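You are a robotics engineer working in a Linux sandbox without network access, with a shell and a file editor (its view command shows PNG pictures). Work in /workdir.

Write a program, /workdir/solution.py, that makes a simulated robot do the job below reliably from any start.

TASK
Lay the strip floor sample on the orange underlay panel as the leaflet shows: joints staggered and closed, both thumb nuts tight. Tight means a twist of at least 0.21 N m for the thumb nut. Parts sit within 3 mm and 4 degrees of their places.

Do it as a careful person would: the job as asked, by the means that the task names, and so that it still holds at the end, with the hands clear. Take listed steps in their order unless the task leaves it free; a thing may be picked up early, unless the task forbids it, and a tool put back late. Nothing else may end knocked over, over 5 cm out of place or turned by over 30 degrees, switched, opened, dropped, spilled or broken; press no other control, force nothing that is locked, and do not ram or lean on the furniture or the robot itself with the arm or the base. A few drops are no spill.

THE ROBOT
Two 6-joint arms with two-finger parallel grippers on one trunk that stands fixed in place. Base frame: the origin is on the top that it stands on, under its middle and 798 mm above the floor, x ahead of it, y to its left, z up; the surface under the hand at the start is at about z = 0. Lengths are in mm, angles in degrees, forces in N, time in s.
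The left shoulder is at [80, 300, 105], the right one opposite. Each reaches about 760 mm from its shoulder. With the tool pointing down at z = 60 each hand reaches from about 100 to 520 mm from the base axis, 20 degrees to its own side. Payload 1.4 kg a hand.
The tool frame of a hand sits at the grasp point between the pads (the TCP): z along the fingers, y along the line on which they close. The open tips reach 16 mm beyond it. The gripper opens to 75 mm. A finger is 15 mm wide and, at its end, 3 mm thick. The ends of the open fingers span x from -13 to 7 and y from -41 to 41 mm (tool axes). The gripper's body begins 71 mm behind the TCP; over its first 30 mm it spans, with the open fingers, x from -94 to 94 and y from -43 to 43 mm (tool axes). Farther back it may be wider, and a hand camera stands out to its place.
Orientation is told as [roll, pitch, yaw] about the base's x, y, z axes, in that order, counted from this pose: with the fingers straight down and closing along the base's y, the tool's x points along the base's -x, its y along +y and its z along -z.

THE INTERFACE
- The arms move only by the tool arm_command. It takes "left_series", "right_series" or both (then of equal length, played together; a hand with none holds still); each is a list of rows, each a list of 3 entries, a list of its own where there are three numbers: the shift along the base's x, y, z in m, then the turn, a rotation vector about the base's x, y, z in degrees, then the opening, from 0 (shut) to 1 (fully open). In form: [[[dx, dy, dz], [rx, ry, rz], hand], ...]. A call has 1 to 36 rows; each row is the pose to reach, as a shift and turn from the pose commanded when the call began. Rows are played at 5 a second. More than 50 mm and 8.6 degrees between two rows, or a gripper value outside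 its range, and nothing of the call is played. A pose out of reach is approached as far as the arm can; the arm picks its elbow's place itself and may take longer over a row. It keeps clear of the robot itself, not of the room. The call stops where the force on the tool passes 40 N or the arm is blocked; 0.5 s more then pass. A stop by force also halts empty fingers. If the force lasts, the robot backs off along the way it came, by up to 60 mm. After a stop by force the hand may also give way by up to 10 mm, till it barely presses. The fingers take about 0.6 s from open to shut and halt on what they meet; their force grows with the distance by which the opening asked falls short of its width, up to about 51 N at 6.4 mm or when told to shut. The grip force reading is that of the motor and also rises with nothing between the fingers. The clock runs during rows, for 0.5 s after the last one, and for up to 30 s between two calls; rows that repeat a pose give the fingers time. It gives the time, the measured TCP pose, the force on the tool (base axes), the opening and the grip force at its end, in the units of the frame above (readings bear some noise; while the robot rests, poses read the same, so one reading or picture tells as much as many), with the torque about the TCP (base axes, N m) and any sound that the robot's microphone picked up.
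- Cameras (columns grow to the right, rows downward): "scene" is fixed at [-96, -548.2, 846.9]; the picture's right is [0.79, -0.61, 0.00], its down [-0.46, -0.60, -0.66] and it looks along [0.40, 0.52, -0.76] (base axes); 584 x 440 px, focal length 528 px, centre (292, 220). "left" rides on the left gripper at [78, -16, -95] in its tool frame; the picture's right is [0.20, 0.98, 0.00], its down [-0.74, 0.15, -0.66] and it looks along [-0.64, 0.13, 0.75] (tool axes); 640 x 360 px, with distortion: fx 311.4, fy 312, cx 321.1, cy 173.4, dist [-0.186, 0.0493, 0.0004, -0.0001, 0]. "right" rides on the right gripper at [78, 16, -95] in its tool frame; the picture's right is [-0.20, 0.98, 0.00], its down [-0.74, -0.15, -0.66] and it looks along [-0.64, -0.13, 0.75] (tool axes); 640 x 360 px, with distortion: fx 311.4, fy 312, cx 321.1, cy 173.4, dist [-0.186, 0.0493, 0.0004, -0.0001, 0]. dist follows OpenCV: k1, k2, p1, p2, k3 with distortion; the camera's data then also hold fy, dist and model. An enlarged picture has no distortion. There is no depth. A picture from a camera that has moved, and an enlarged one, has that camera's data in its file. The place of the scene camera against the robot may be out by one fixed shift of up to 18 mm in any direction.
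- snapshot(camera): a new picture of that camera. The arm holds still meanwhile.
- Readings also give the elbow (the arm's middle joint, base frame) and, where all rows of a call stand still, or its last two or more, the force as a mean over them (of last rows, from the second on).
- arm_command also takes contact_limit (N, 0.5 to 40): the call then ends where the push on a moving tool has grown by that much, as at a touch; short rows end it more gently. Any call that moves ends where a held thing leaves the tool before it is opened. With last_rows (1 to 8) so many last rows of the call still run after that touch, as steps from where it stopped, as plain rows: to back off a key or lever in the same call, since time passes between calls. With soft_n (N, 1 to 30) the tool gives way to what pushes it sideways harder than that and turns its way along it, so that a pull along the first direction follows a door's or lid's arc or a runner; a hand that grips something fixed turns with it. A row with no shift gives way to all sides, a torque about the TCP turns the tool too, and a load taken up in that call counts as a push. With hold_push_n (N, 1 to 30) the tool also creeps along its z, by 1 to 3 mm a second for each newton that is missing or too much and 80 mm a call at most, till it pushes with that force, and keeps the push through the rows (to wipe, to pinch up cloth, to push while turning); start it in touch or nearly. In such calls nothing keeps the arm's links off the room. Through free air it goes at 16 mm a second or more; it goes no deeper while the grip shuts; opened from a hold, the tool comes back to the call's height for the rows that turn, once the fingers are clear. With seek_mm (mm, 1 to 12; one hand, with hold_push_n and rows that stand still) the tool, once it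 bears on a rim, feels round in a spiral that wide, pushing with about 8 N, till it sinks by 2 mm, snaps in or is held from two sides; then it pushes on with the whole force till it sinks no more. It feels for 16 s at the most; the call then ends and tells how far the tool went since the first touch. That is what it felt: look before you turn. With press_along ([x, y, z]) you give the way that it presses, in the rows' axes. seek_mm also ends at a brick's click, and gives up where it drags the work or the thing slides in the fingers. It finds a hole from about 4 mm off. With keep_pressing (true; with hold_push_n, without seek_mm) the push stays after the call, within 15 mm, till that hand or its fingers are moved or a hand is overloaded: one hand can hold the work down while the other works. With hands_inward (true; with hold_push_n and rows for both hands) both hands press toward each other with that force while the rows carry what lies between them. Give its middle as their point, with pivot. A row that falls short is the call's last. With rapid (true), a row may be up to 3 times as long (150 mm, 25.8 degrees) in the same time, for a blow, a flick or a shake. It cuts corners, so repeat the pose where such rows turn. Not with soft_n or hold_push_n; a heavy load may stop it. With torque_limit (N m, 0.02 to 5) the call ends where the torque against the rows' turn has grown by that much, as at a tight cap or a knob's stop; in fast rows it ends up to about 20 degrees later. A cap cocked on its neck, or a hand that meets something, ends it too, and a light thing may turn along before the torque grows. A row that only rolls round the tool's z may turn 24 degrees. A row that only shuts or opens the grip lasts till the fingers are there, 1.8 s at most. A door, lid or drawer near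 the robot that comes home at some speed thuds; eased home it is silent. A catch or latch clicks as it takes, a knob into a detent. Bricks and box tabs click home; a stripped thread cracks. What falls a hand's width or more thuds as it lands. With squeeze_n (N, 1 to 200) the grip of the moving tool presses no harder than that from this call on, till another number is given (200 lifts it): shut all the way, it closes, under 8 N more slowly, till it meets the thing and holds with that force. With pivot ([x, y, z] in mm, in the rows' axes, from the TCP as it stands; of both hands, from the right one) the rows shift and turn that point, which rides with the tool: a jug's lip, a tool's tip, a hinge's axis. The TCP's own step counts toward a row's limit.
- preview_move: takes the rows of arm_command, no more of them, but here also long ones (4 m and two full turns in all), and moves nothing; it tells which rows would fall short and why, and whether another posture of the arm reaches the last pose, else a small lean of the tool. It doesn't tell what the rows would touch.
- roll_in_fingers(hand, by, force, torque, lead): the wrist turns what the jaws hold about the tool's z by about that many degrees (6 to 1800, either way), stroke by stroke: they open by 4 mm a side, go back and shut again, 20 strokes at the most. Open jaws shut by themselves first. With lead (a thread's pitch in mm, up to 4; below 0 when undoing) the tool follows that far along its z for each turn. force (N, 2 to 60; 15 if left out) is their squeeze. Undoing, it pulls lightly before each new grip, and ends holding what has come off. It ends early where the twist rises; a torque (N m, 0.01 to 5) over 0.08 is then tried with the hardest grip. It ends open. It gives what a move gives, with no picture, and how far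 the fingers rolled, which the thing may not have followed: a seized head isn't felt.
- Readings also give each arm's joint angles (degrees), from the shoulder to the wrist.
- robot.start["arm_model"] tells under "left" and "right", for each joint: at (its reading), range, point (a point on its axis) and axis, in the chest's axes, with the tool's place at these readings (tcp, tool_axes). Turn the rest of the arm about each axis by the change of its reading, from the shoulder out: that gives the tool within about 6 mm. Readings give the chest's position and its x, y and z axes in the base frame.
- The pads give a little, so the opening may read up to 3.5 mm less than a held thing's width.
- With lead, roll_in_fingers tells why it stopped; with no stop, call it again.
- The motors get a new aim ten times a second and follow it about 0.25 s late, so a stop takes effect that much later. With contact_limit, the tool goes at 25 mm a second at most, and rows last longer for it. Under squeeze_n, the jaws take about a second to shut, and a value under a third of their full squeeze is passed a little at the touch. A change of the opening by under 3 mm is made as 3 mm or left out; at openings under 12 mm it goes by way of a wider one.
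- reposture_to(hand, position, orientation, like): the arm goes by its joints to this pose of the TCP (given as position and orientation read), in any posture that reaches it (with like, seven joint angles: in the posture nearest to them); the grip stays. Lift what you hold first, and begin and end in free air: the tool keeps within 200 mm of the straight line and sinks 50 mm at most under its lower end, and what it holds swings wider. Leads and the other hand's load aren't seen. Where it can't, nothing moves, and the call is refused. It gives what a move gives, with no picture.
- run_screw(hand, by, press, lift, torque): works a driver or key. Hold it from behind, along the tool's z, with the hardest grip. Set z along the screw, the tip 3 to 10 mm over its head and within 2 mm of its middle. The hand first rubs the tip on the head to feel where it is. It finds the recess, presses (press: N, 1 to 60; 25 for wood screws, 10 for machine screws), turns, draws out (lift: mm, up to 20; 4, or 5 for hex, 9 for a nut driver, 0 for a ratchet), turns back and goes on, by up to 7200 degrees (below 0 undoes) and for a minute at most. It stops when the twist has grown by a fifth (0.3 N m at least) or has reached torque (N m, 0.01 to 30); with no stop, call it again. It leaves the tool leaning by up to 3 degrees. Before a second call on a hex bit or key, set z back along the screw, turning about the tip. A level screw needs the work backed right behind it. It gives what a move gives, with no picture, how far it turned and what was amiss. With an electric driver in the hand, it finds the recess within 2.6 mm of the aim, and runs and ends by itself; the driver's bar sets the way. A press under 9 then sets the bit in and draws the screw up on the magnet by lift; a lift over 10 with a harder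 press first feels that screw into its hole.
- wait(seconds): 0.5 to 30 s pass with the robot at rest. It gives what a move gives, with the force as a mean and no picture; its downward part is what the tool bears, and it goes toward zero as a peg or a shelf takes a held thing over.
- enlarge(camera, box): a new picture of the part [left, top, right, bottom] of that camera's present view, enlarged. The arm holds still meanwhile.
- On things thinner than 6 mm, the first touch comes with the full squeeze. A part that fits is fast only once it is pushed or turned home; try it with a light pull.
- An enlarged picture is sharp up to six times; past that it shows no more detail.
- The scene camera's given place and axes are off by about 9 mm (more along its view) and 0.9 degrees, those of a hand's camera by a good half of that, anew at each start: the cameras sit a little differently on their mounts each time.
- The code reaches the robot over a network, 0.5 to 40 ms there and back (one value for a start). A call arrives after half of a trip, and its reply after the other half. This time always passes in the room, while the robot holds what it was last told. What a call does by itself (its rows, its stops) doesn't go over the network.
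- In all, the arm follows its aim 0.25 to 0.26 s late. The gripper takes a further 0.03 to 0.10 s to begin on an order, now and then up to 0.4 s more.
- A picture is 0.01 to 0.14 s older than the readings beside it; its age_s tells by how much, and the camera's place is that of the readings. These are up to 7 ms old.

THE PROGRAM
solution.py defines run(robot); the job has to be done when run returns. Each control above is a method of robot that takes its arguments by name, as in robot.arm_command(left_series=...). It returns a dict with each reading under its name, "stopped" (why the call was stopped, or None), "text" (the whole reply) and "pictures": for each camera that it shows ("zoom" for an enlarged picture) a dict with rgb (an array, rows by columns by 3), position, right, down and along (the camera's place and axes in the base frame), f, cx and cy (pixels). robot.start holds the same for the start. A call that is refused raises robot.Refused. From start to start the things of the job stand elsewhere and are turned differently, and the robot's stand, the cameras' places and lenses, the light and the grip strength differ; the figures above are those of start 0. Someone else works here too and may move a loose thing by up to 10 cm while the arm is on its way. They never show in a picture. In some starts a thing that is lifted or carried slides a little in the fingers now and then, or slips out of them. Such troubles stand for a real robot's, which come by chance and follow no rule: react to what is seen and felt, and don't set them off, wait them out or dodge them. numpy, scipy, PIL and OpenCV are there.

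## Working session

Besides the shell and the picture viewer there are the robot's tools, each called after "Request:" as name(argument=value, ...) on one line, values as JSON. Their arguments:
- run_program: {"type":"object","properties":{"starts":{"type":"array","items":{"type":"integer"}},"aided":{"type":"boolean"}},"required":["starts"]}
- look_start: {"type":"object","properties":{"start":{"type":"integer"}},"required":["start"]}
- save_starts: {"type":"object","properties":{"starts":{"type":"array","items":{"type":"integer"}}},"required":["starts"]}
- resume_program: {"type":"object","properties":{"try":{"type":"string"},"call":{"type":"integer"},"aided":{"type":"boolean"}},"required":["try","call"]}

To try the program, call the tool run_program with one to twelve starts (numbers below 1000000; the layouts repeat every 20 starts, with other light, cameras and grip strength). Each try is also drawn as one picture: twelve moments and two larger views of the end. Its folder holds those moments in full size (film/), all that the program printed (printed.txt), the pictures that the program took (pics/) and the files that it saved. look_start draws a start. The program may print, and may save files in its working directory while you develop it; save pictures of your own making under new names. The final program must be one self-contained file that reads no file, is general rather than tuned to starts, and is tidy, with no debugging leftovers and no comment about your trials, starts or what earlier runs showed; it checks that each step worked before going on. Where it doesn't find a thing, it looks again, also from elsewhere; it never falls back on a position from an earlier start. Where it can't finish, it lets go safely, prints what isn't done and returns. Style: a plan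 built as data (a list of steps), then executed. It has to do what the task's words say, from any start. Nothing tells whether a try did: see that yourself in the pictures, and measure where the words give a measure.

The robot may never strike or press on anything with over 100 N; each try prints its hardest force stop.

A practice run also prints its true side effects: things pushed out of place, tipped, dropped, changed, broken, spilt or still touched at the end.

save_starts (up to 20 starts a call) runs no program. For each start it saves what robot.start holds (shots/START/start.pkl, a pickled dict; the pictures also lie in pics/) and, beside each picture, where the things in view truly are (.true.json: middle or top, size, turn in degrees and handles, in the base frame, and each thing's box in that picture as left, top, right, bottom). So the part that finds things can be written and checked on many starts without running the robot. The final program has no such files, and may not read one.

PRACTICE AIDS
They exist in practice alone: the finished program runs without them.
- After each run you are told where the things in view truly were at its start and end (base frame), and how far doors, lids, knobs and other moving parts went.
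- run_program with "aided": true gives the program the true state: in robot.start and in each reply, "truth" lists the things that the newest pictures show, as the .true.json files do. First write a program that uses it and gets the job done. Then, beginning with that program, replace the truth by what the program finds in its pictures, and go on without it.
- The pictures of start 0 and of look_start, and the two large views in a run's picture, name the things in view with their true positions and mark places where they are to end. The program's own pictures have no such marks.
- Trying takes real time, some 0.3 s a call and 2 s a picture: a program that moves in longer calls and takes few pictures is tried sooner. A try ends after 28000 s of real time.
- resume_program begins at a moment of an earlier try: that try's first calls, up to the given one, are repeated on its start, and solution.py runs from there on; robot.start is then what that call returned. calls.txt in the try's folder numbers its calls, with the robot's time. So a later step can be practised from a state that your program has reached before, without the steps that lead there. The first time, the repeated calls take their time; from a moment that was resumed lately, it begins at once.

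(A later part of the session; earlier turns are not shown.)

```bash
cd /workdir && cat src/s5*.py
```

```text
# ---------------------------------------------------------------- the work place

class Ground:
    """The height of whatever stands on the table, in cells of a millimetre."""

    LOW, HIGH = np.array([-150, -850]), np.array([850, 850])
    XS, YS = np.arange(LOW[0], HIGH[0])[:, None], np.arange(LOW[1], HIGH[1])[None]

    def __init__(self, things, bare=False, least=0):
        """Unless the ground is bare, what lies away from the things of the job is taken to be tall."""
        heights = np.zeros(self.HIGH - self.LOW, np.float32)
        if not bare:
            self.assume(heights, things)
        for thing in things:
            for box in thing.shape.boxes:
                self.draw(heights, apply(thing.pose, box), thing.pose[:3, :3])
        self.maps = {0: np.maximum(heights, least)}

    def assume(self, heights, things):
        known = {thing.shape: thing for thing in things}
        heights[:] = 55
        for thing in things:
            margin = {BOARD: (120, 100, 0), LEAFLET: 0}.get(thing.shape, 45)
            outline = apply(thing.pose, grid(*zip(thing.shape.low - margin, thing.shape.high + margin)))
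            cv2.fillConvexPoly(heights, cv2.convexHull(np.array([self.cell(point) for point in outline])), 0)
        if LEAFLET not in known:
            foot = known[BOARD].pose[X, 3] + 205 if BOARD in known else 530
            np.maximum(heights, np.clip((self.XS - foot) * 2.3, 0, 280), out=heights, casting="unsafe")
        heights[np.hypot(self.XS, self.YS) < 55] = 1000

    def cell(self, point):
        return tuple(int(v) for v in np.round(point[:2] - self.LOW)[::-1])

    def draw(self, heights, corners, axes):
        low = np.clip(np.floor(corners[:, :2].min(0)).astype(int) - self.LOW, 0, heights.shape)
        high = np.clip(np.ceil(corners[:, :2].max(0)).astype(int) + 1 - self.LOW, 0, heights.shape)
        patch = heights[low[0]:high[0], low[1]:high[1]]
        if not patch.size:
            return
        inside = np.zeros(patch.shape, np.uint8)
        outline = np.round(corners[:, :2] - self.LOW - low)[:, ::-1].astype(np.int32)
        cv2.fillConvexPoly(inside, cv2.convexHull(outline), 1)
        xs, ys = self.XS[low[0]:high[0]], self.YS[:, low[1]:high[1]]
        top = np.full(patch.shape, corners[:, Z].max())
        for normal in np.r_[axes.T, -axes.T]:
            if normal[Z] > 0.2:
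                top = np.minimum(top, ((corners @ normal).max() - normal[X] * xs - normal[Y] * ys) / normal[Z])
        np.maximum(patch, top * inside, out=patch)

    def heights(self, points, margin=0):
        """The height of the tallest thing within the margin of each point."""
        if margin not in self.maps:
            square = round(margin * 0.41)
            grown = cv2.dilate(self.maps[0], np.ones((2 * square + 1,) * 2, np.uint8))
            cross = cv2.getStructuringElement(cv2.MORPH_CROSS, (3, 3))
            self.maps[margin] = cv2.dilate(grown, cross, iterations=margin - square)
        at = np.clip(points[..., :2] - self.LOW + 0.5, 0, self.HIGH - self.LOW - 1).astype(np.int32)
        return self.maps[margin][at[..., 0], at[..., 1]]

    def room(self, points, margin):
        """The least height of a list of points over everything that lies within the margin."""
        return (points[..., Z] - self.heights(points, margin)).min(-1)


class Cell:
    """The robot and what is known about the table before it."""

    HIGH_POSTURE = np.array([-8, 88, 62.0])

    def __init__(self, robot):
        self.robot = robot
        self.arms = [Arm(robot, "left"), Arm(robot, "right")]
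        self.panel = self.board = self.leaflet = None
        self.parts, self.laid = [], []
        self.sure, self.watcher = False, None
        self.random = np.random.default_rng(0)
        self.chart = None

    def other(self, arm):
        return self.arms[arm is self.arms[0]]

    def fixtures(self):
        return [thing for thing in (self.panel, self.board, self.leaflet) if thing]

    def things(self):
        return self.fixtures() + self.parts + self.laid

    def ground(self):
        """The height map as things stand now; while their places are in doubt, all of it is tall."""
        key = self.sure, np.round([thing.pose for thing in self.things()], 1).tobytes()
        if self.chart is None or self.chart[0] != key:
            self.chart = key, Ground(self.things(), least=0 if self.sure else 90)
        return self.chart[1]

    def ground_without(self, part):
        """The height map with the part lifted off."""
        return Ground([Thing(part.shape, shift(z=-200) @ part.pose) if thing is part else thing for thing in self.things()])

    def move_panel(self, pose):
        """Takes note of where the panel is, with all that lies on it."""
        change = levelled(pose, BOARD_TOP) @ inv(self.panel.pose)
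        riding = [part for part in self.parts if np.abs(apply(inv(self.panel.pose), part.centre)[:2]).max() < 125]
        for thing in [self.panel] + self.laid + riding:
            thing.pose = change @ thing.pose

    # -- moving

    def headroom(self, arm, q):
        """How high the arm, its hand and what it holds stay over everything near."""
        points = np.r_[both_fingers(np.r_[FINGER_ENDS[::9], FINGER_ROOTS[::3]], arm.width), GRIPPER_BODY[::2]]
        if arm.load:
            shape = arm.load.shape
            outline = grid(*(spaced(low, high, 20) for low, high in zip(shape.low, shape.high)))
            points = np.r_[points, apply(arm.load.pose, outline)]
        balls = (arm.bones(q)[..., 4:8, None, :] + BALL[::2]).reshape(np.shape(q)[:-1] + (-1, 3))
        return self.ground().room(np.concatenate([apply(arm.tool(q), points), balls], -2), 18)

    def gap(self, arm, q, other_q=None):
        """How far the arm keeps from the other one."""
        other = self.other(arm)
        theirs = other.bones(other.q if other_q is None else other_q)
        return norm(arm.bones(q)[..., None, :] - theirs[..., None, :, :]).min((-1, -2)) - 125

    def route(self, arm, start, goal):
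        """Joint angles that lead from start to goal over everything, as low as is safe."""
        def stairs(q):
            high = np.r_[q[0], self.HIGH_POSTURE, q[4:]]
            return ([q] + [arm.raised(q, height) for height in (25, 55, 95)]
                    + [high, np.r_[np.clip(q[0], -40, 40), self.HIGH_POSTURE + (-15, 0, 10), 0, q[5]]])

        up, down, best = stairs(start), stairs(goal), (-0.01, None)
        for first, second in sorted(itertools.product(range(6), repeat=2), key=lambda pair: norm(pair)):
            corners = up[:min(first, 2)] + [up[first], down[second]] + down[:min(second, 2)][::-1]
            path = np.concatenate([np.linspace(a, b, int(np.abs(b - a).max() / 1.5) + 2)[1:]
                                   for a, b in zip(corners, corners[1:])])
            if self.gap(arm, path).min() > min(0, self.gap(arm, start) - 1):
                room = self.headroom(arm, np.r_[[start], path])
                away = [np.abs(path - end)[:, :5].max(1) * 0.8 for end in (start, goal)]
                wanted = np.minimum(30, np.minimum(room[0] + away[0], room[-1] + away[1])) - 3
                share = np.where(room[1:] > wanted, 1, room[1:] / np.maximum(wanted, 1)).min()
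                best = max(best, (share - norm((first, second)) / 200, path), key=lambda option: option[0])
                if share == 1:
                    return path
        return best[1] if best[0] > 0.25 else None

    def travel(self, arm, goal, rest=1):
        """Takes the arm through free air to these joint angles, with the other arm out of its way."""
        if self.watcher is None:
            self.park(self.other(arm))
        path = self.route(arm, arm.q, goal)
        if path is None:
            raise Trouble("no free way for the %s arm" % arm.name)
        arm.follow(path, ending=np.zeros((rest, 6)))
        if norm(between(arm.read_pose(goal), arm.read_pose(arm.q))[:3]) > 30:
            raise Trouble("the %s arm didn't get through" % arm.name)

    def parking(self, arm):
        return np.r_[55 * arm.side, self.HIGH_POSTURE, 0, 0]

    def parked(self, arm):
        return np.abs(arm.q - self.parking(arm))[:4].max() < 5

    def park(self, arm):
        if not self.parked(arm):
            arm.drift = np.eye(4)
            path = self.route(arm, arm.q, np.r_[self.parking(arm)[:5], arm.q[5]])
            if path is None:
                raise Trouble("the %s arm can't get out of the way" % arm.name)
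            arm.follow(path)

    # -- looking

    def look(self, arm, at_load=False):
        """A picture from the hand's camera."""
        view = View(self.robot.snapshot(camera=arm.name)["pictures"][arm.name], arm.camera(arm.q))
        view.arm, view.q, other = arm, arm.q, self.other(arm)
        hulls = [] if self.parked(other) else [apply(inv(view.pose), hull) for hull in other.hulls(other.q)]
        view.cover(arm.blinds(not at_load) + hulls, 2 if arm.calibrated else 6)
        return view

    def postures(self, arm, count):
        """Random safe postures in which the camera looks down on the table."""
        low, high = (-70, -30, 50, 35, -65, -112), (70, 45, 125, 84, 65, 112)
        q = self.random.uniform(low, high, (count, 6))
        camera = arm.camera(q)
        q = q[(camera[:, Z, Z] < -0.6) & (camera[:, Z, 3] > 200) & (camera[:, X, 3] > 130) & (arm.leeway(q) > 3)]
        room = np.concatenate([self.headroom(arm, some) for some in np.array_split(q, 8)])
        return q[(room > 45) & (self.gap(arm, q, self.parking(self.other(arm))) > 30)]

    def viewpoint(self, arm, points, near, distance, unlike=()):
        """A safe posture not far from another in which the camera shows the points steeply, or None."""
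        q = arm.raised(near, 60) + self.random.normal(size=(3000, 6)) * (9, 14, 14, 16, 16, 30)
        q = q[arm.leeway(q) > 3]
        shown, distances = self.prospect(arm, q, points)
        ray = arm.camera(q)[:, :3, 3] - points.mean(0)
        cost = (12 * (1 - shown.mean(1)) + (np.log(norm(ray) / distance) * 4) ** 2
                + 8 * np.maximum(0.88 - unit(ray)[:, Z], 0) + np.abs(q - near).max(1) / 60)
        for view in unlike:
            cost += 2 * np.maximum(1 - norm(unit(ray) - unit(view.eye - points.mean(0))) / 0.5, 0)
        best = q[np.argsort(cost)[:150]]
        safe = best[(self.headroom(arm, best) > 25) & (self.gap(arm, best, self.parking(self.other(arm))) > 10)]
        return safe[0] if len(safe) else None

    def prospect(self, arm, q, points):
        """Which points the camera would show from each posture, and how far away they would be."""
        view = View(self.robot.start["pictures"][arm.name], np.eye(4))
        view.cover(arm.blinds(), 3)
        local = apply(inv(arm.camera(q)), points)
        return view.shows(view.lens(local), 12), norm(local)

    def tour(self, arm, postures):
        """Gives a picture from each of the postures that can be got to, the nearest first."""
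        pending = list(postures)
        while pending:
            q = pending.pop(int(np.argmin([np.abs(q - arm.q).max() for q in pending])))
            if self.route(arm, arm.q, q) is not None:
                self.travel(arm, q, rest=2)
                yield self.look(arm)

    def scan(self, arm, spots, count, earlier=()):
        """Takes that many pictures, chosen so that each spot is seen steeply and more than once."""
        self.park(self.other(arm))
        pool = self.postures(arm, 16000)
        shown, distance = self.prospect(arm, pool, spots)
        height = arm.camera(pool)[:, Z, 3:]
        worth = shown * np.minimum(1, 330 / distance) * (height / distance) ** 2
        total, chosen = np.zeros(len(spots)), []
        for view in earlier:
            distance = norm(spots - view.eye)
            total += view.shows(view.pixels(spots)) * np.minimum(1, 330 / distance) * (view.eye[Z] / distance) ** 2
        for _ in range(count):
            best = int(np.argmax(np.sqrt(total + worth + 0.05).sum(1)))
            total, worth[best] = total + worth[best], 0
            chosen.append(pool[best])
        return list(self.tour(arm, chosen))


def spot_panel(view):
    """The panel as one picture shows it, found by its orange underlay, or None."""
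    overhead = Overhead((120, -480), (680, 480), 5)
    colours, shown = overhead.picture(view, BOARD_TOP + UNDERLAY)
    red, green, blue = np.moveaxis(colours, -1, 0)
    orange = np.where(shown, red - green, 0)
    if shown.sum() < 1500:
        return None
    level = 0.72 * np.percentile(orange[shown], 96)
    merit = np.where(shown, np.clip((orange - level) / 15, -1, 1), 0)
    (mean, x, y, yaw), = overhead.peaks(lambda yaw: overhead.filled(merit, (240, 236), yaw), range(0, 90, 4))
    if mean < 0.3:
        return None
    tries = []
    for quarter in range(4):
        panel = Thing(PANEL, flat(x, y, BOARD_TOP, yaw + 90 * quarter) @ shift(y=11))
        for spread in ((10, 10, 12, 3, 3, 2.5), (3, 3, 5, 1.5, 1.5, 0.7)):
            fit(panel, [view], spread)
        tries.append(panel)
    tries.sort(key=lambda panel: -panel.score)
    dev.say('spot', round(mean, 2), x, y, yaw, [(round(p.score, 2), p.seen) for p in tries])  #dev
    return tries[0] if tries[0].score > max(0.55, tries[1].score + 0.06) else None


Sighting = collections.namedtuple("Sighting", "view pose weight score")


class Calibration:
    """Finds the errors of both arms' readings, and the panel's pose, from pictures of the panel."""

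    COUNT = len(ERROR_SPREAD)
    SPREAD = np.r_[ERROR_SPREAD, ERROR_SPREAD, 200, 200, 100]
    USUAL = np.r_[USUAL_ERRORS, USUAL_ERRORS, 0, 0, 0]
    UNMODELLED = np.diag(np.array([0.6, 0.6, 0.5, 0.15, 0.15, 0.1]) ** 2)

    def __init__(self, cell):
        self.cell, self.sightings = cell, []
        self.state, self.covariance = self.USUAL, np.diag(self.SPREAD ** 2)
        self.first_pose = None

    def panel_pose(self, state):
        return self.first_pose @ flat(state[..., -3], state[..., -2], 0, state[..., -1])

    def expected(self, arm, q, state):
        """The panel's pose in the camera's frame."""
        first = self.COUNT * self.cell.arms.index(arm)
        return inv(arm.camera(q, state[..., first:first + self.COUNT])) @ self.panel_pose(state)

    def slopes(self, arm, q):
        """How the panel, as seen from each posture, would move in its own frame with the unknowns."""
        nudged = self.expected(arm, q[..., None, :], self.state + np.eye(len(self.state)) * 0.01)
        return np.swapaxes(untwist(inv(self.expected(arm, q, self.state))[..., None, :, :] @ nudged), -1, -2) * 100

    def add(self, view, panel):
        if self.first_pose is None:
            self.first_pose = levelled(panel.pose, BOARD_TOP)
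        noise = 2 * np.linalg.inv(panel.information + np.eye(6) * 1e-3) + self.UNMODELLED
        new = Sighting(view, inv(view.pose) @ panel.pose, np.linalg.cholesky(np.linalg.inv(noise)).T, panel.score)
        self.sightings = [sighting for sighting in self.sightings if sighting.view is not view] + [new]
        self.solve()

    def misses(self, state):
        rows = []
        for arm in self.cell.arms:
            own = [(entry.view.q, entry.pose, entry.weight) for entry in self.sightings if entry.view.arm is arm]
            if own:
                q, seen, weight = (np.array(column) for column in zip(*own))
                miss = untwist(inv(self.expected(arm, q, state[..., None, :])) @ seen)
                rows.append((weight @ miss[..., None])[..., 0])
        return np.concatenate(rows, -2)

    def solve(self):
        """Least squares in which a picture counts the less, the worse it agrees with the rest."""
        for number in range(5):
            miss = self.misses(self.state + np.r_[[0 * self.state], np.eye(len(self.state)) * 0.01])
            trust = 1 / np.sqrt(1 + (miss[0] ** 2).sum(-1, keepdims=True) / 25) if number > 1 else 1
            miss = (miss * trust).reshape(len(miss), -1)
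            slope = (miss[1:] - miss[0]).T * 100
            self.covariance = np.linalg.inv(slope.T @ slope + np.diag(self.SPREAD ** -2.0))
            self.state = self.state - self.covariance @ (slope.T @ miss[0] + (self.state - self.USUAL) / self.SPREAD ** 2)
        for number, arm in enumerate(self.cell.arms):
            arm.errors = self.state[number * self.COUNT:(number + 1) * self.COUNT]
        self.cell.panel = Thing(PANEL, self.panel_pose(self.state))

    def knows(self, arm):
        return sum(sighting.view.arm is arm for sighting in self.sightings)

    def learn(self, view):
        """Looks for the panel where it should be in the view, and learns from where it is."""
        view.pose = view.arm.camera(view.q)
        slope = self.slopes(view.arm, view.q)
        spread = 1.5 * slope @ self.covariance @ slope.T + 4 * self.UNMODELLED
        panel = fit(Thing(PANEL, self.cell.panel.pose), [view], spread, effort=1.5)
        if panel.seen > 110 and panel.score > 0.4:
            fit(panel, [view], (3, 3, 4, 0.9, 0.9, 0.6))
        dev.say('learn', view.arm.name, round(panel.score, 2), panel.seen, untwist(inv(self.cell.panel.pose) @ panel.pose))  #dev
        if panel.seen > 110 and panel.score > 0.62:
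            self.add(view, panel)

    def weed(self):
        """Forgets the pictures that disagree with the rest."""
        self.sightings.sort(key=lambda sighting: self.cell.arms.index(sighting.view.arm))
        misses = (self.misses(self.state) ** 2).sum(-1)
        if misses.max() > 40 and len(misses) > 1:
            del self.sightings[int(misses.argmax())]
            self.solve()
            self.weed()

    def start(self, views):
        """Finds the panel in some of one arm's views, beginning with the view that most others bear out."""
        for view in views:
            view.pose = view.arm.camera(view.q)
        found = [(spot_panel(view), view, view.pose) for view in views]
        found = sorted((entry for entry in found if entry[0]), key=lambda entry: -entry[0].score)
        if self.sightings:
            found = [entry for entry in found if abs(untwist(inv(self.cell.panel.pose) @ entry[0].pose)[5]) < 25]
        before, outcomes = (self.sightings, self.state, self.first_pose), []
        for panel, first, pose in found[:3]:
            self.sightings, self.state, self.first_pose = before
            first.pose = pose
            self.add(first, panel)
            for view in sorted(views, key=lambda view: norm(view.q - first.q))[1:]:
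                self.learn(view)
            self.weed()
            merit = sum(sighting.score - 0.6 for sighting in self.sightings)
            outcomes.append((merit, self.sightings, self.state, self.first_pose))
        if outcomes:
            _, self.sightings, self.state, self.first_pose = max(outcomes, key=lambda outcome: outcome[0])
            self.solve()
        return bool(outcomes)

    def refine(self, arm, count):
        """Takes pictures of the panel from the postures that tell most, and returns them."""
        cell, views = self.cell, []
        pool = cell.postures(arm, 16000)
        rim = grid((-125, 0, 125), (-125, 0, 120), [UNDERLAY])
        shown, distance = cell.prospect(arm, pool, apply(cell.panel.pose, rim))
        pool = pool[(shown.sum(1) >= 6) & (distance[:, 4] < 430)][:250]
        slopes, covariance, chosen = self.slopes(arm, pool), self.covariance, []
        for _ in range(min(count, len(pool))):
            totals = slopes @ covariance @ np.swapaxes(slopes, 1, 2) + 2 * self.UNMODELLED
            best = int(np.argmax(np.linalg.slogdet(totals)[1]))
            gain = covariance @ slopes[best].T
            covariance = covariance - gain @ np.linalg.solve(totals[best], gain.T)
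            chosen.append(pool[best])
        for view in cell.tour(arm, chosen):
            self.learn(view)
            self.weed()
            views.append(view)
        return views


def calibrate(cell):
    """Finds the panel and calibrates both arms on it; returns the pictures taken on the way."""
    for arm in cell.arms:
        arm.aim = arm.q
        arm.follow(np.linspace(arm.q, np.r_[arm.q[0], cell.HIGH_POSTURE, arm.q[4:]], 20))
        arm.anchor(cell.parking(arm))
    calibration, views = Calibration(cell), []
    for arm in cell.arms:
        spots = grid(spaced(130, 680, 50), spaced(-150, 620, 50) * arm.side, [15])
        own = cell.scan(arm, spots, 6)
        views += own
        for _ in range(3):
            if calibration.start(own):
                break
            own = cell.scan(arm, grid(spaced(200, 560, 40), spaced(-300, 300, 40), [15]), 3)
            views += own
        else:
            raise Trouble("the %s camera doesn't find the panel" % arm.name)
        for count in (6, 3, 3):
            if count == 6 or calibration.knows(arm) < 7:
                views += calibration.refine(arm, count)
        if calibration.knows(arm) < 5:
            raise Trouble("the %s arm could not be calibrated" % arm.name)
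        arm.calibrated = True
        cell.park(arm)
    for view in views:
        view.cover(view.arm.blinds(), 2)
        calibration.learn(view)
    calibration.weed()
    for view in views:
        view.pose = view.arm.camera(view.q)
    dev.say('misses', (calibration.misses(calibration.state) ** 2).sum(-1), calibration.state)  #dev
    return views
```

```bash
cd /workdir && cat src/s3*.py
```

```text
# ---------------------------------------------------------------- pictures and edge fitting

FEATURES = np.array([[1 / 3, 0.8, -0.8], [1 / 3, 0.0, 1.6], [1 / 3, -0.8, -0.8]], np.float32)


class View:
    """A picture with its camera's pose and the part of it that the fingers cover."""

    def __init__(self, picture, pose):
        self.rgb = np.ascontiguousarray(picture["rgb"], np.uint8)
        self.focal = np.array([picture["f"], picture.get("fy") or picture["f"]], float)
        self.middle = np.array([picture["cx"], picture["cy"]], float) - 0.5
        self.bend = np.array(picture.get("dist", np.zeros(5)), float)
        self.size = np.array(self.rgb.shape[1::-1])
        self.pose = pose
        self.covered = np.zeros(self.rgb.shape[:2], np.uint8)

    @property
    def eye(self):
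        return self.pose[:3, 3]

    def lens(self, local):
        """The pixels of points that are given in the camera's frame."""
        flat_ = np.clip(local[..., :2] / np.maximum(local[..., 2:], 1), -1.7, 1.7)
        r2 = (flat_ ** 2).sum(-1, keepdims=True)
        k1, k2, p1, p2, k3 = self.bend
        skew = 2 * flat_[..., :1] * flat_[..., 1:] * (p1, p2) + (r2 + 2 * flat_ ** 2) * (p2, p1)
        return (flat_ * (1 + r2 * (k1 + r2 * (k2 + r2 * k3))) + skew) * self.focal + self.middle

    def pixels(self, points):
        return self.lens(apply(inv(self.pose), points))

    def cover(self, hulls, margin):
        """Marks what convex bodies, given in the camera's frame, hide."""
        self.covered[:] = 0
        for hull in (hull for hull in hulls if hull[:, Z].max() > 20):
            outline = cv2.convexHull(np.round(self.lens(hull)).astype(np.int32))
            cv2.fillConvexPoly(self.covered, outline, 1)
            cv2.polylines(self.covered, [outline], True, 1, max(1, int(2 * margin * self.focal[0] / 110)))

    def shows(self, pixels, border=3):
        inside = ((pixels > border) & (pixels < self.size - 1 - border)).all(-1)
        at = np.clip(pixels, 0, self.size - 1).astype(int)
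        return inside & (self.covered[at[..., 1], at[..., 0]] == 0)

    def colours(self, pixels):
        """The colours at a two-dimensional array of pixels."""
        return cv2.remap(self.rgb, pixels.astype(np.float32), None, cv2.INTER_LINEAR,
                         borderMode=cv2.BORDER_REPLICATE).astype(np.float32)


def hidden(eye, points, faces):
    """Which points lie behind one of the parallelograms (corner, side, side)."""
    corner, u, v = faces[:, 0], faces[:, 1], faces[:, 2]
    normal = np.cross(u, v)
    area = (normal ** 2).sum(1, keepdims=True)
    rays, offset = points - eye, eye - corner
    share = -(offset * normal).sum(1) / (rays @ normal.T + 1e-9)
    hit = (share > 0) & (share < 1 - 0.6 / norm(rays)[:, None])
    for axis in (np.cross(v, normal) / area, np.cross(normal, u) / area):
        along = (offset * axis).sum(1) + share * (rays @ axis.T)
        hit &= (along > 0) & (along < 1)
    return hit.any(1)


def visible_edges(thing, view, others):
    """The numbers of the thing's edge points that the view shows, and which are on its outline."""
    shape = thing.shape
    facing = (unit(apply(inv(thing.pose), view.eye) - shape.points) * shape.normals).sum(-1)
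    outline = (facing[0] > 0) != (facing[1] > 0)
    points = apply(thing.pose, shape.points)
    shown = np.where(shape.outline_only, outline, facing.max(0) > 0.02) & view.shows(view.pixels(points))
    index = np.flatnonzero(shown)
    if len(index):
        ray = thing.centre - view.eye
        faces = [thing.faces]
        for other in others:
            to_other = other.centre - view.eye
            nearest_on_ray = ray * np.clip(to_other @ ray / (ray @ ray), 0, 1)
            if norm(to_other - nearest_on_ray) < other.shape.radius + shape.radius:
                faces.append(other.faces)
        index = index[~hidden(view.eye, points[index], np.concatenate(faces))]
    return index, outline[index]


class Probe:
    """Short lines across a thing's visible edges, and the edges that the pictures have on them.

    Offsets along a line count in its own unit, a little over a pixel. The rows of slope tell how
    far each edge moves along its line for a twist of the thing in its own frame.
    """

    def __init__(self, thing, views, others):
        self.lines = []
        columns = [(np.zeros((0, 6)), np.zeros(0), np.zeros(0, int), np.zeros(0, int))]
        for number, view in enumerate(views):
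            index, outline = visible_edges(thing, view, others)
            local, to_camera = thing.shape.points[index], inv(view.pose) @ thing.pose
            pixels = view.lens(apply(to_camera, local))
            moves = np.stack([view.lens(apply(to_camera, local + axis * 0.01)) - pixels
                              for axis in np.eye(3)], -1) * 100
            along = (moves @ thing.shape.steps[index][..., None])[..., 0]
            size = np.hypot(1, 0.25 * view.focal[0] / apply(to_camera, local)[:, Z])[:, None]
            across = unit(along)[:, ::-1] * (1, -1)
            pull = (across[:, None] @ moves)[:, 0] / size
            keep = norm(along) > 0.8
            if keep.any():
                self.lines.append((view, pixels[keep], along[keep], (across * size)[keep]))
                columns.append((np.c_[pull, np.cross(local, pull) * RAD][keep], np.where(outline, 1, 0.7)[keep],
                                index[keep], np.full(keep.sum(), number)))
        self.slope, self.weight, self.index, self.view = (np.concatenate(part) for part in zip(*columns))

    def read(self, reach):
        """Finds the peaks of contrast within that reach: their offsets and their strengths, 0 to 1."""
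        offsets = np.arange(-reach - 1.5, reach + 1.6, 0.5)[:, None]
        colours = np.concatenate([
            sum(view.colours((pixels + along * share)[:, None] + across[:, None] * offsets)
                for share in (-0.36, -0.12, 0.12, 0.36))
            for view, pixels, along, across in self.lines]) / 4
        self.dazzled = colours[:, np.abs(offsets[:, 0]) <= 2].min((1, 2)) > 228
        profiles = colours @ FEATURES
        brightness = (profiles[:, 4:, 0] + profiles[:, :-4, 0]) / 2 + 25
        contrast = norm(profiles[:, 4:] - profiles[:, :-4])
        before, here, after = contrast[:, :-2], contrast[:, 1:-1], contrast[:, 2:]
        nudge = np.clip((before - after) / np.minimum(2 * (before + after - 2 * here), -1e-6), -0.5, 0.5)
        level = (here / brightness[:, 1:-1]) ** 2
        self.reach = reach
        self.offset = offsets[3:-3, 0] + nudge / 2
        self.strength = np.where((here >= before) & (here > after), level / (level + 0.06 ** 2), 0)
        return self

    def match(self, width, moved=0):
        """For each line the best peak near the model's edge: its offset and its worth."""
        worth = self.strength * np.exp(-((self.offset - np.reshape(moved, (-1, 1))) / width) ** 2 / 2)
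        best = np.arange(len(worth)), worth.argmax(1)
        return self.offset[best], worth[best]

    def search(self, spread, effort):
        """The twist, likely under that covariance, that lays the most edges on peaks."""
        random = np.random.default_rng(0)
        root = np.linalg.cholesky(spread)
        slope = (self.slope @ root).astype(np.float32)
        count, length = self.strength.shape
        stiffness = slope.T @ slope / count
        best = None
        for width, trials in ((3, 1500), (2, 600), (1.2, 400), (0.8, 300)):
            trials = int(trials * effort)
            reward = np.zeros((count, length), np.float32)
            for lag in range(-int(width * 4), int(width * 4) + 1):
                reward = np.maximum(reward, np.roll(self.strength, lag, 1) * np.exp(-(lag / 2 / width) ** 2 / 2))
            reward = (reward - reward.mean(1, keepdims=True)) * self.weight[:, None]
            reward[:, [0, -1]] = 0
            for share in (1, 0.7, 0.4):
                if best is None:
                    tried = np.r_[np.zeros((1, 6)), random.standard_normal((2 * trials, 6)) * 0.9]
                else:
                    jump = np.linalg.cholesky(np.linalg.inv(stiffness / (width * share) ** 2 + 4 * np.eye(6)))
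                    parents = best[(random.random(trials) ** 2 * len(best)).astype(int)]
                    tried = np.r_[best, parents + random.standard_normal((trials, 6)) @ jump.T]
                at = np.clip((tried.astype(np.float32) @ slope.T + self.reach) * 2 + 0.5, 0, length - 1)
                total = reward.ravel()[at.astype(np.int32) + np.arange(count, dtype=np.int32) * length].sum(1)
                best = tried[np.argsort((tried ** 2).sum(1) - total)[:int(12 * width)]]
        return root @ best[0]


def fit(thing, views, spread, others=(), effort=1.0):
    """Moves the thing onto the edges in the views, and scores the match from 0 to 1.

    spread holds the standard deviations, or the covariance, of its pose in its own frame. The
    thing also gets the scores of its two ends, and what the pictures alone tell of its pose, as
    an information matrix.
    """
    spread = np.array(spread, float)
    spread = np.diag(spread ** 2) if spread.ndim == 1 else spread
    others = [other for other in others if other is not thing]
    start, prior, wide = thing.pose, np.linalg.inv(spread), spread
    thing.score, thing.ends, thing.seen, thing.information = 0.0, [0.0], 0, np.zeros((6, 6))
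    for stage in ("wide", "narrow", "fine", "final"):
        probe = Probe(thing, views, others)
        if len(probe.slope) < 12:
            return thing
        reach = 3 * np.percentile(np.sqrt((probe.slope @ wide * probe.slope).sum(1)), 80)
        if stage == "wide" or (stage == "narrow" and reach > 4):
            reach = int(np.clip(reach, 5, 45 if stage == "wide" else 9))
            step, wide = probe.read(reach).search(wide, effort), wide * 0.1
        else:
            probe.read(4)
            so_far, step = untwist(inv(start) @ thing.pose), np.zeros(6)
            for width in (1.4, 1.0, 0.8) if stage != "final" else (0.8, 0.7):
                offset, worth = probe.match(width, probe.slope @ step)
                weight = worth / 0.7 ** 2
                thing.information = probe.slope.T @ (probe.slope * weight[:, None])
                step = np.linalg.solve(thing.information + prior, probe.slope.T @ (weight * offset) - prior @ so_far)
        thing.pose = thing.pose @ twist(step)
    worth = probe.match(0.9, probe.slope @ step)[1]
    weight = np.where(probe.dazzled, 0.1, probe.weight)
    thing.score, thing.seen = np.average(worth, weights=weight), len(worth)
    along = thing.shape.points[probe.index, X] / thing.shape.high[X]
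    thing.ends = [(worth[end] @ weight[end] + 1) / (weight[end].sum() + 3) for end in (along < -0.98, along > 0.98)]
    return thing


def level_spread(pose, across, up, tilt, yaw):
    """The covariance, in a thing's own frame, for deviations that are given in the table's axes."""
    axes = np.kron(np.eye(2), pose[:3, :3])
    return axes.T @ np.diag(np.array([across, across, up, tilt, tilt, yaw], float) ** 2) @ axes


def best_views(thing, views, count):
    """The views that show the thing best."""
    def worth(view):
        ray = view.eye - thing.centre
        shown = view.shows(view.pixels(apply(thing.pose, thing.shape.points[::5]))).mean()
        return shown * view.focal[0] * np.sqrt(max(ray[Z], 0) / norm(ray)) / norm(ray)

    ranked = sorted(((worth(view), number) for number, view in enumerate(views)), reverse=True)
    return [views[number] for value, number in ranked[:count] if value > 0.08]


class Overhead:
    """A part of the table as a raster, on which views are drawn as if seen from straight above."""

    def __init__(self, low, high, cell):
        self.low, self.cell = np.array(low[:2], float), cell
        self.xs, self.ys = np.meshgrid(np.arange(low[0], high[0], cell), np.arange(low[1], high[1], cell))

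    def points(self, z):
        return np.stack([self.xs, self.ys, np.full(self.xs.shape, z)], -1)

    def picture(self, view, z):
        """The view's colours on the plane at that height, and where it shows that plane."""
        pixels = view.pixels(self.points(z))
        return view.colours(pixels), view.shows(pixels)

    def layers(self, views, z):
        """For each view the window of the raster that it sees steeply, its colours and their weights."""
        for view in views:
            height = view.eye[Z] - z
            low = np.maximum((view.eye[:2] - 1.2 * height - self.low) / self.cell, 0).astype(int)
            high = np.maximum((view.eye[:2] + 1.2 * height - self.low) / self.cell, 0).astype(int)
            window = np.s_[low[1]:high[1], low[0]:high[0]]
            points = self.points(z)[window]
            if min(points.shape) >= 3:
                pixels, distance = view.pixels(points), norm(points - view.eye)
                shown = cv2.erode(view.shows(pixels).astype(np.uint8), np.ones((3, 3)))
                yield window, view.colours(pixels), shown * (height / distance) ** 3 * np.minimum(400 / distance, 1.3) ** 2

    def blend(self, views, z, feature):
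        """The mean of a feature of red, green and blue on the plane at that height; nan where nothing shows it."""
        total, weights = np.zeros(self.xs.shape), np.zeros(self.xs.shape)
        for window, colours, weight in self.layers(views, z):
            total[window] += weight * feature(*np.moveaxis(colours + 5, -1, 0))
            weights[window] += weight
        return total / np.where(weights > 0.02, weights, np.nan)

    def edges(self, views, heights):
        """The edges on which the views agree at one of the heights, as strength times exp(2i angle)."""
        best = np.zeros(self.xs.shape, complex)
        for z in heights:
            total, weights = np.zeros(self.xs.shape, complex), np.full(self.xs.shape, 0.25)
            for window, colours, weight in self.layers(views, z):
                features = colours @ FEATURES
                slopes = cv2.Sobel(features, -1, 1, 0) + 1j * cv2.Sobel(features, -1, 0, 1)
                tensor = (slopes ** 2).sum(-1) / (4 * features[..., 0] + 100) ** 2
                total[window] += weight * tensor / (np.abs(tensor) + 0.15 ** 2)
                weights[window] += weight
            best = np.where(np.abs(total / weights) > np.abs(best), total / weights, best)
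        return best

    def under(self, thing, margin):
        """The cells under a level thing."""
        local = np.abs(apply(inv(thing.pose), self.points(0)) - thing.shape.centre)[..., :2]
        return (local < (thing.shape.high - thing.shape.centre)[:2] + margin).all(-1)

    def stamp(self, size, yaw, margin=4):
        """For the cells round the middle of a rectangle, how far they lie beyond its ends and its sides."""
        reach = int((np.hypot(*size) / 2 + margin) / self.cell)
        steps = np.arange(-reach, reach + 1) * self.cell
        local = apply(spin(Z, -yaw), np.stack([*np.meshgrid(steps, steps), np.zeros((len(steps),) * 2)], -1))
        return np.abs(local[..., X]) - size[0] / 2, np.abs(local[..., Y]) - size[1] / 2

    def mean(self, values, weights):
        return cv2.filter2D(values.astype(np.float32), -1, (weights / weights.sum()).astype(np.float32),
                            borderType=cv2.BORDER_CONSTANT)

    def filled(self, merit, size, yaw):
        """The mean merit within a rectangle round each cell."""
        return self.mean(merit, np.clip(0.5 - np.maximum(*self.stamp(size, yaw)) / self.cell, 0, 1))

    def stands_out(self, values, size, yaw, gap):
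        """How far the values within a rectangle round each cell exceed those beyond a gap round it."""
        beyond, known = np.maximum(*self.stamp(size, yaw, gap + 10)), ~np.isnan(values)
        inner, outer = (self.mean(np.nan_to_num(values), zone) / np.maximum(self.mean(known, zone), 1e-3)
                        for zone in (beyond < 0, (beyond > gap) & (beyond < gap + 10)))
        return (inner - outer) * (self.mean(known, beyond < gap + 10) > 0.7)

    def outlined(self, edges, size, yaw):
        """How well the edges draw a rectangle round each cell."""
        ends, sides = self.stamp(size, yaw)
        across = (edges * np.exp(-2j * yaw * RAD)).real
        return (0.4 * self.mean(across, np.exp(-(ends / 1.8) ** 2) * (sides < 0))
                - 0.6 * self.mean(across, np.exp(-(sides / 2.2) ** 2) * (ends < 0)))

    def peaks(self, rating, yaws, count=1, allowed=True, apart=(22, 22)):
        """The best places and yaws by a rating that gives a map for each yaw: rows of merit, x, y, yaw."""
        best, turned = np.full(self.xs.shape, -9.0), np.zeros(self.xs.shape)
        for yaw in yaws:
            merit = np.where(allowed, rating(yaw), -9)
            turned, best = np.where(merit > best, yaw, turned), np.maximum(best, merit)
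        found = []
        for _ in range(count):
            at = np.unravel_index(best.argmax(), best.shape)
            found.append((best[at], self.xs[at], self.ys[at], turned[at]))
            local = apply(inv(flat(self.xs[at], self.ys[at], 0, turned[at])), self.points(0))
            best[norm(local[..., :2] / apart) < 1] = -9
        return found
```

```bash
cd /workdir && cat src/s6*.py
```

```text
# ---------------------------------------------------------------- finding things

STOCK = {SKIRTING: 1, LONG: 4, THRESHOLD: 1, SHORT: 4, NUT: 2}
# The rectangle that each part shows from above, and the ways in which it may lie on a footprint.
OUTLINES = {SKIRTING: (240, 34), THRESHOLD: (240, 47), LONG: (145, 46), SHORT: (95, 46), NUT: (22, 22)}
WAYS = {SKIRTING: [((240, 22), np.eye(4)), ((240, 50), shift(0, -25, 11) @ spin(X, -90)),
                   ((240, 38), shift(0, 22, 11) @ spin(X, 90))],
        THRESHOLD: [((240, 44), shift(y=2))], LONG: [((145, 45), shift(y=-2))], SHORT: [((95, 45), shift(y=-2))]}


def find_board(cell, views):
    """The blue board under the panel."""
    middle = cell.panel.centre
    overhead = Overhead(middle - (420, 620, 0), middle + (420, 620, 0), 8)
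    blueness = overhead.blend(views, BOARD_TOP, lambda red, green, blue: (blue - red) / (red + green + blue))
    wood, blue = np.nanpercentile(blueness, (35, 93))
    merit = np.nan_to_num(np.clip(((blueness - wood) / (blue - wood) - 0.75) * 5, -0.4, 1))
    merit[overhead.under(cell.panel, 0)] = 1
    (_, x, y, yaw), = overhead.peaks(lambda yaw: overhead.filled(merit, (760, 380), yaw), range(-180, 0, 2))
    board = Thing(BOARD, flat(x, y, 0, yaw))
    fit(board, best_views(board, views, 12), (10, 10, 0.5, 0.05, 0.05, 1.5), [cell.panel])
    dev.say('board', round(board.score, 2), board.pose[:3, 3], yaw_of(board.pose))  #dev
    board.pose = levelled(board.pose, 0)
    return board if board.score > 0.45 else None


def find_leaflet(cell, views):
    """The leaflet that leans behind the board."""
    tries = []
    for along, yaw in itertools.product((-70, -25, 25, 70), (-5, 5)):
        leaflet = Thing(LEAFLET, cell.board.pose @ flat(along, 253, 0, yaw) @ spin(X, LEAFLET_SLOPE))
        seeing = best_views(leaflet, views, 7)
        for across, turn in ((18, 3.5), (4, 1)):
            fit(leaflet, seeing, level_spread(leaflet.pose, across, 1, 0.5, turn), [cell.panel], 0.6)
        tries.append(leaflet)
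    leaflet = max(tries, key=lambda leaflet: leaflet.score)
    dev.say('leaflet', np.array([t.score for t in tries]), leaflet.pose[:3, 3], yaw_of(leaflet.pose))  #dev
    return leaflet if leaflet.score > 0.55 else None


def resting_poses(ground, size, x, y, yaw):
    """The poses in which a flat bottom of that size may rest on the ground about there."""
    spots = grid(spaced(2 - size[0] / 2, size[0] / 2 - 2, 4), spaced(2 - size[1] / 2, size[1] / 2 - 2, 4), [0])
    heights = np.round(ground.heights(apply(flat(x, y, 0, yaw), spots)))
    if np.ptp(heights) < 2:
        return [flat(x, y, heights.max(), yaw)]
    poses = []
    for u, v in ((0, 0), (5, 0), (-5, 0), (0, 5), (0, -5)):
        plane = linprog((u, v, 1), -np.c_[spots[:, :2], np.ones(len(spots))], -heights, bounds=(None, None)).x
        pose = flat(x, y, plane[2], yaw) @ twist(np.r_[0, 0, 0, np.arctan([plane[1], -plane[0]]) / RAD, 0])
        if tilt_of(pose) < 30 and all(norm(untwist(inv(pose) @ other)[3:]) > 3.5 for other in poses):
            poses.append(pose)
    return poses or [flat(x, y, heights.max(), yaw)]


def nut_poses(ground, x, y):
    """The poses in which a nut may rest about there: upright, or leaning on a step."""
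    ring = apply(spin(Z, np.arange(0, 360, 15)), (17, 0, 0))
    heights = ground.heights(ring + (x, y, 0))
    poses = [flat(x, y, z, 0) for z in {round(heights.min()), round(heights.max())}]
    if np.ptp(heights) > 2:
        uphill = (ring * (heights - heights.mean())[:, None]).sum(0)
        for lean, rise in ((13, 9), (28, 11), (46, 12)):
            pose = flat(x, y, heights.min() + rise, np.arctan2(uphill[Y], uphill[X]) / RAD)
            poses.append(pose @ spin(Y, -lean) @ shift(z=-NUT_HEIGHT / 2))
    return poses


def quality(thing):
    """A score that is low unless both ends of a long part match as well."""
    return thing.score if thing.shape is NUT else min(thing.score, (thing.score + min(thing.ends)) / 2 + 0.05)


def best_fit(shape, poses, views, others):
    """The best match that the shape makes when it starts from each of these poses."""
    tries = [Thing(shape, pose) for pose in poses]
    views = best_views(tries[0], views, 6)
    for thing in tries:
        tilt = 5 if shape is NUT else 0.4 + 2 * (np.abs(thing.pose[Z, :3]).max() < 0.9995)
        spread = level_spread(thing.pose, {NUT: 3, SKIRTING: 3.5}.get(shape, 2.2), 1, tilt, 2)
        spread[X, X] += (shape.radius / 30) ** 2
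        fit(thing, views, spread, others, 0.25)
    return max(tries, key=quality)


def look_again(thing, ground, views, others):
    """The best match among all the ways in which the part might lie where it is thought to be."""
    poses = lying_poses(ground, thing.shape, *thing.centre[:2], yaw_of(thing.pose))
    return best_fit(thing.shape, poses, views, others)


def overlap(thing, other):
    """Whether two things claim the same space."""
    for a, b in ((thing, other), (other, thing)):
        inner = grid(*(spaced(low + 5, high - 5, 9) for low, high in zip(a.shape.low, a.shape.high)))
        local = apply(inv(b.pose) @ a.pose, inner)
        if ((local > b.shape.low) & (local < b.shape.high)).all(1).any():
            return True
    return False


def lying_poses(ground, shape, x, y, yaw):
    """The poses in which a part may lie about there, with its length along that yaw."""
    if shape is NUT:
        return nut_poses(ground, x, y)
    return [pose @ spin(Z, turn) @ way for size, way in WAYS[shape]
            for pose in resting_poses(ground, size, x, y, yaw) for turn in (0, 180)]


class Search:
    """Looks for parts in the views, between two corners of the table."""

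    def __init__(self, cell, views, low, high, on_panel):
        self.cell, self.views, self.overhead = cell, views, Overhead(low, high, 2)
        self.ground = Ground([cell.panel, cell.board] + cell.laid, bare=True)
        self.floors = np.array([6] + on_panel * [BOARD_TOP + UNDERLAY, BOARD_TOP + UNDERLAY + STRIP_HEIGHT])
        points = self.overhead.points(0)
        self.floor = np.abs(self.ground.heights(points)[..., None] - self.floors).argmin(-1)
        self.edges = self.overhead.edges(views, np.r_[20, 23, 27, 31, self.floors[1:] + 18])
        self.allowed = on_panel | ~self.overhead.under(cell.panel, 10)
        if cell.leaflet:
            local = apply(inv(levelled(cell.leaflet.pose, 0)), points)
            self.allowed &= (local[..., Y] < -5) | (np.abs(local[..., X]) > 205 + local[..., Y] / 3)
        self.found = []

    def map(self, rise, feature):
        values = np.choose(self.floor, [self.overhead.blend(self.views, z + rise, feature) for z in self.floors])
        return np.where(self.allowed, values, np.nan)

    def rating(self, shape):
        """What rates the places of a part: the skirting's lack of colour, a nut's yellow, else an outline."""
        overhead, size = self.overhead, OUTLINES[shape]
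        if shape is SKIRTING:
            white = self.map(24, lambda red, green, blue:
                             green * np.clip(1.4 - np.abs((blue - red) / (red + green + blue) + 0.045) / 0.06, 0, 1))
            return lambda yaw: overhead.stands_out(white, size, yaw, 10)
        if shape is NUT:
            yellow = self.map(11, lambda red, green, blue: np.clip(green - 0.3 * red - 0.7 * blue, 10, 45))
            return lambda yaw: overhead.stands_out(yellow, size, yaw, 4)
        return lambda yaw: overhead.outlined(self.edges, size, yaw)

    def candidates(self, shape, count):
        """The shape fitted at the best rated places that no part found so far explains."""
        yaws, others = [0] if shape is NUT else range(0, 180, 3), self.cell.things() + self.found
        peaks = self.overhead.peaks(self.rating(shape), yaws, 3 + 2 * count, self.allowed, (30, 22))
        for merit, x, y, yaw in peaks:
            if merit > peaks[0][0] * {NUT: 0.15, SKIRTING: 0.8}.get(shape, 0.55):
                spots = apply(flat(x, y, 0, yaw), grid([0], (-9, 0, 9) if shape in (SKIRTING, THRESHOLD) else [0], [0]))
                poses = [pose for spot in spots for pose in lying_poses(self.ground, shape, *spot[:2], yaw)]
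                thing = best_fit(shape, poses, self.views, others)
                if thing.score > 0.42 and quality(thing) < 0.7:
                    thing = max(thing, look_again(thing, self.ground, self.views, others), key=quality)
                thing.merit = merit  #dev
                dev.G.setdefault('cand', []).append(thing)  #dev
                yield thing

    def take(self, thing):
        self.found.append(thing)
        local = apply(inv(thing.pose), self.overhead.points(thing.centre[Z])) - thing.shape.centre
        beyond = (np.abs(local) - (thing.shape.high - thing.shape.centre)).max(-1)
        self.allowed &= beyond > 0
        self.edges[beyond < 4] = 0

    def find(self, wanted):
        """The parts that show well enough, at most so many of each shape as are wanted."""
        for shape in (shape for shape in STOCK if wanted.get(shape)):
            for thing in sorted(self.candidates(shape, wanted[shape]), key=quality, reverse=True):
                if (quality(thing) > 0.54 and sum(other.shape is shape for other in self.found) < wanted[shape]
                        and not any(overlap(thing, other) for other in self.cell.parts + self.cell.laid + self.found)):
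                    self.take(thing)
        return self.found


def sight_panel(cell, views, pose, spread, others=()):
    """The panel fitted from a pose, with what is laid on it standing in the way."""
    laid = [Thing(thing.shape, pose @ inv(cell.panel.pose) @ thing.pose) for thing in cell.laid]
    return fit(Thing(PANEL, pose), views, spread, laid + cell.parts + list(others))


def refind_panel(cell, views):
    """Looks for the panel where it was, then round about; tells whether it was found."""
    views, spread = best_views(cell.panel, views, 6), (3, 3, 0.5, 0.1, 0.1, 1)
    panel = sight_panel(cell, views, cell.panel.pose, spread)
    if panel.score < 0.62:
        middle, yaw = cell.panel.centre, yaw_of(cell.panel.pose)
        overhead = Overhead(middle - 330, middle + 330, 3)
        edges = overhead.edges(views, BOARD_TOP + np.array([0, UNDERLAY, RAIL_TOP, WALL_TOP]))
        near = np.hypot(overhead.xs - middle[X], overhead.ys - middle[Y]) < 150
        peaks = overhead.peaks(lambda turn: overhead.outlined(edges, (262, 255), turn),
                               yaw + np.arange(-45, 45, 1.5), 8, near, (12, 12))
        tries = [sight_panel(cell, views, flat(x, y, BOARD_TOP, turn + quarter), (5, 5, 0.5, 0.1, 0.1, 1.5))
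                 for _, x, y, turn in peaks for quarter in (0, -90, 90)]
        panel = sight_panel(cell, views, max(tries + [panel], key=lambda panel: panel.score).pose, spread)
    dev.note('refind', cell, panel, views, untwist(inv(cell.panel.pose) @ panel.pose))  #dev
    if panel.score > 0.55:
        cell.move_panel(panel.pose)
    return panel.score > 0.55


def missing_parts(cell):
    known = collections.Counter(thing.shape for thing in cell.parts + cell.laid + [arm.load for arm in cell.arms] if thing)
    return {shape: count - known[shape] for shape, count in STOCK.items() if count > known[shape]}


def take_stock(cell, views=()):
    """Finds where the panel and all loose parts are now, looking again while something is missing."""
    cell.sure, views, fresh = False, list(views), not views
    for arm in cell.arms:
        arm.drift = np.eye(4)
    middle = cell.board.centre
    low, high = np.array([110, middle[Y] - 600, 0]), middle + (370, 600, 0)
    for attempt in range(4):
        for arm in cell.arms:
            spots = grid(spaced(140, middle[X] + 270, 40), spaced(-60, 500, 40) * arm.side + middle[Y], [15])
            views += cell.scan(arm, spots, 5 if fresh and not attempt else 2, views)
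        if not refind_panel(cell, views):
            continue
        known, cell.parts = cell.parts, []
        for part in known:
            seen = best_fit(part.shape, [part.pose], views, cell.things() + [other for other in known if other is not part])
            if quality(seen) > 0.56:
                cell.parts.append(seen)
        if missing_parts(cell):
            cell.parts += Search(cell, views, low, high, fresh or attempt > 0).find(missing_parts(cell))
        dev.say('stock', [(p.shape.name[:3], *p.centre.round().tolist(), round(yaw_of(p.pose)), round(quality(p), 2)) for p in cell.parts])  #dev
        if not missing_parts(cell):
            break
    else:
        if not refind_panel(cell, views):
            raise Trouble("the panel is not to be found")
    cell.sure = True


def survey(cell):
    """Calibrates the arms and finds everything on the table."""
    views = calibrate(cell)
    for _ in range(3):
        cell.board = find_board(cell, views)
        if cell.board:
            cell.leaflet = find_leaflet(cell, views)
            return take_stock(cell, views)
        for arm in cell.arms:
            views += cell.scan(arm, grid(spaced(130, 680, 50), spaced(-150, 620, 50) * arm.side, [15]), 3, views)
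    raise Trouble("the work board is not to be found")
```

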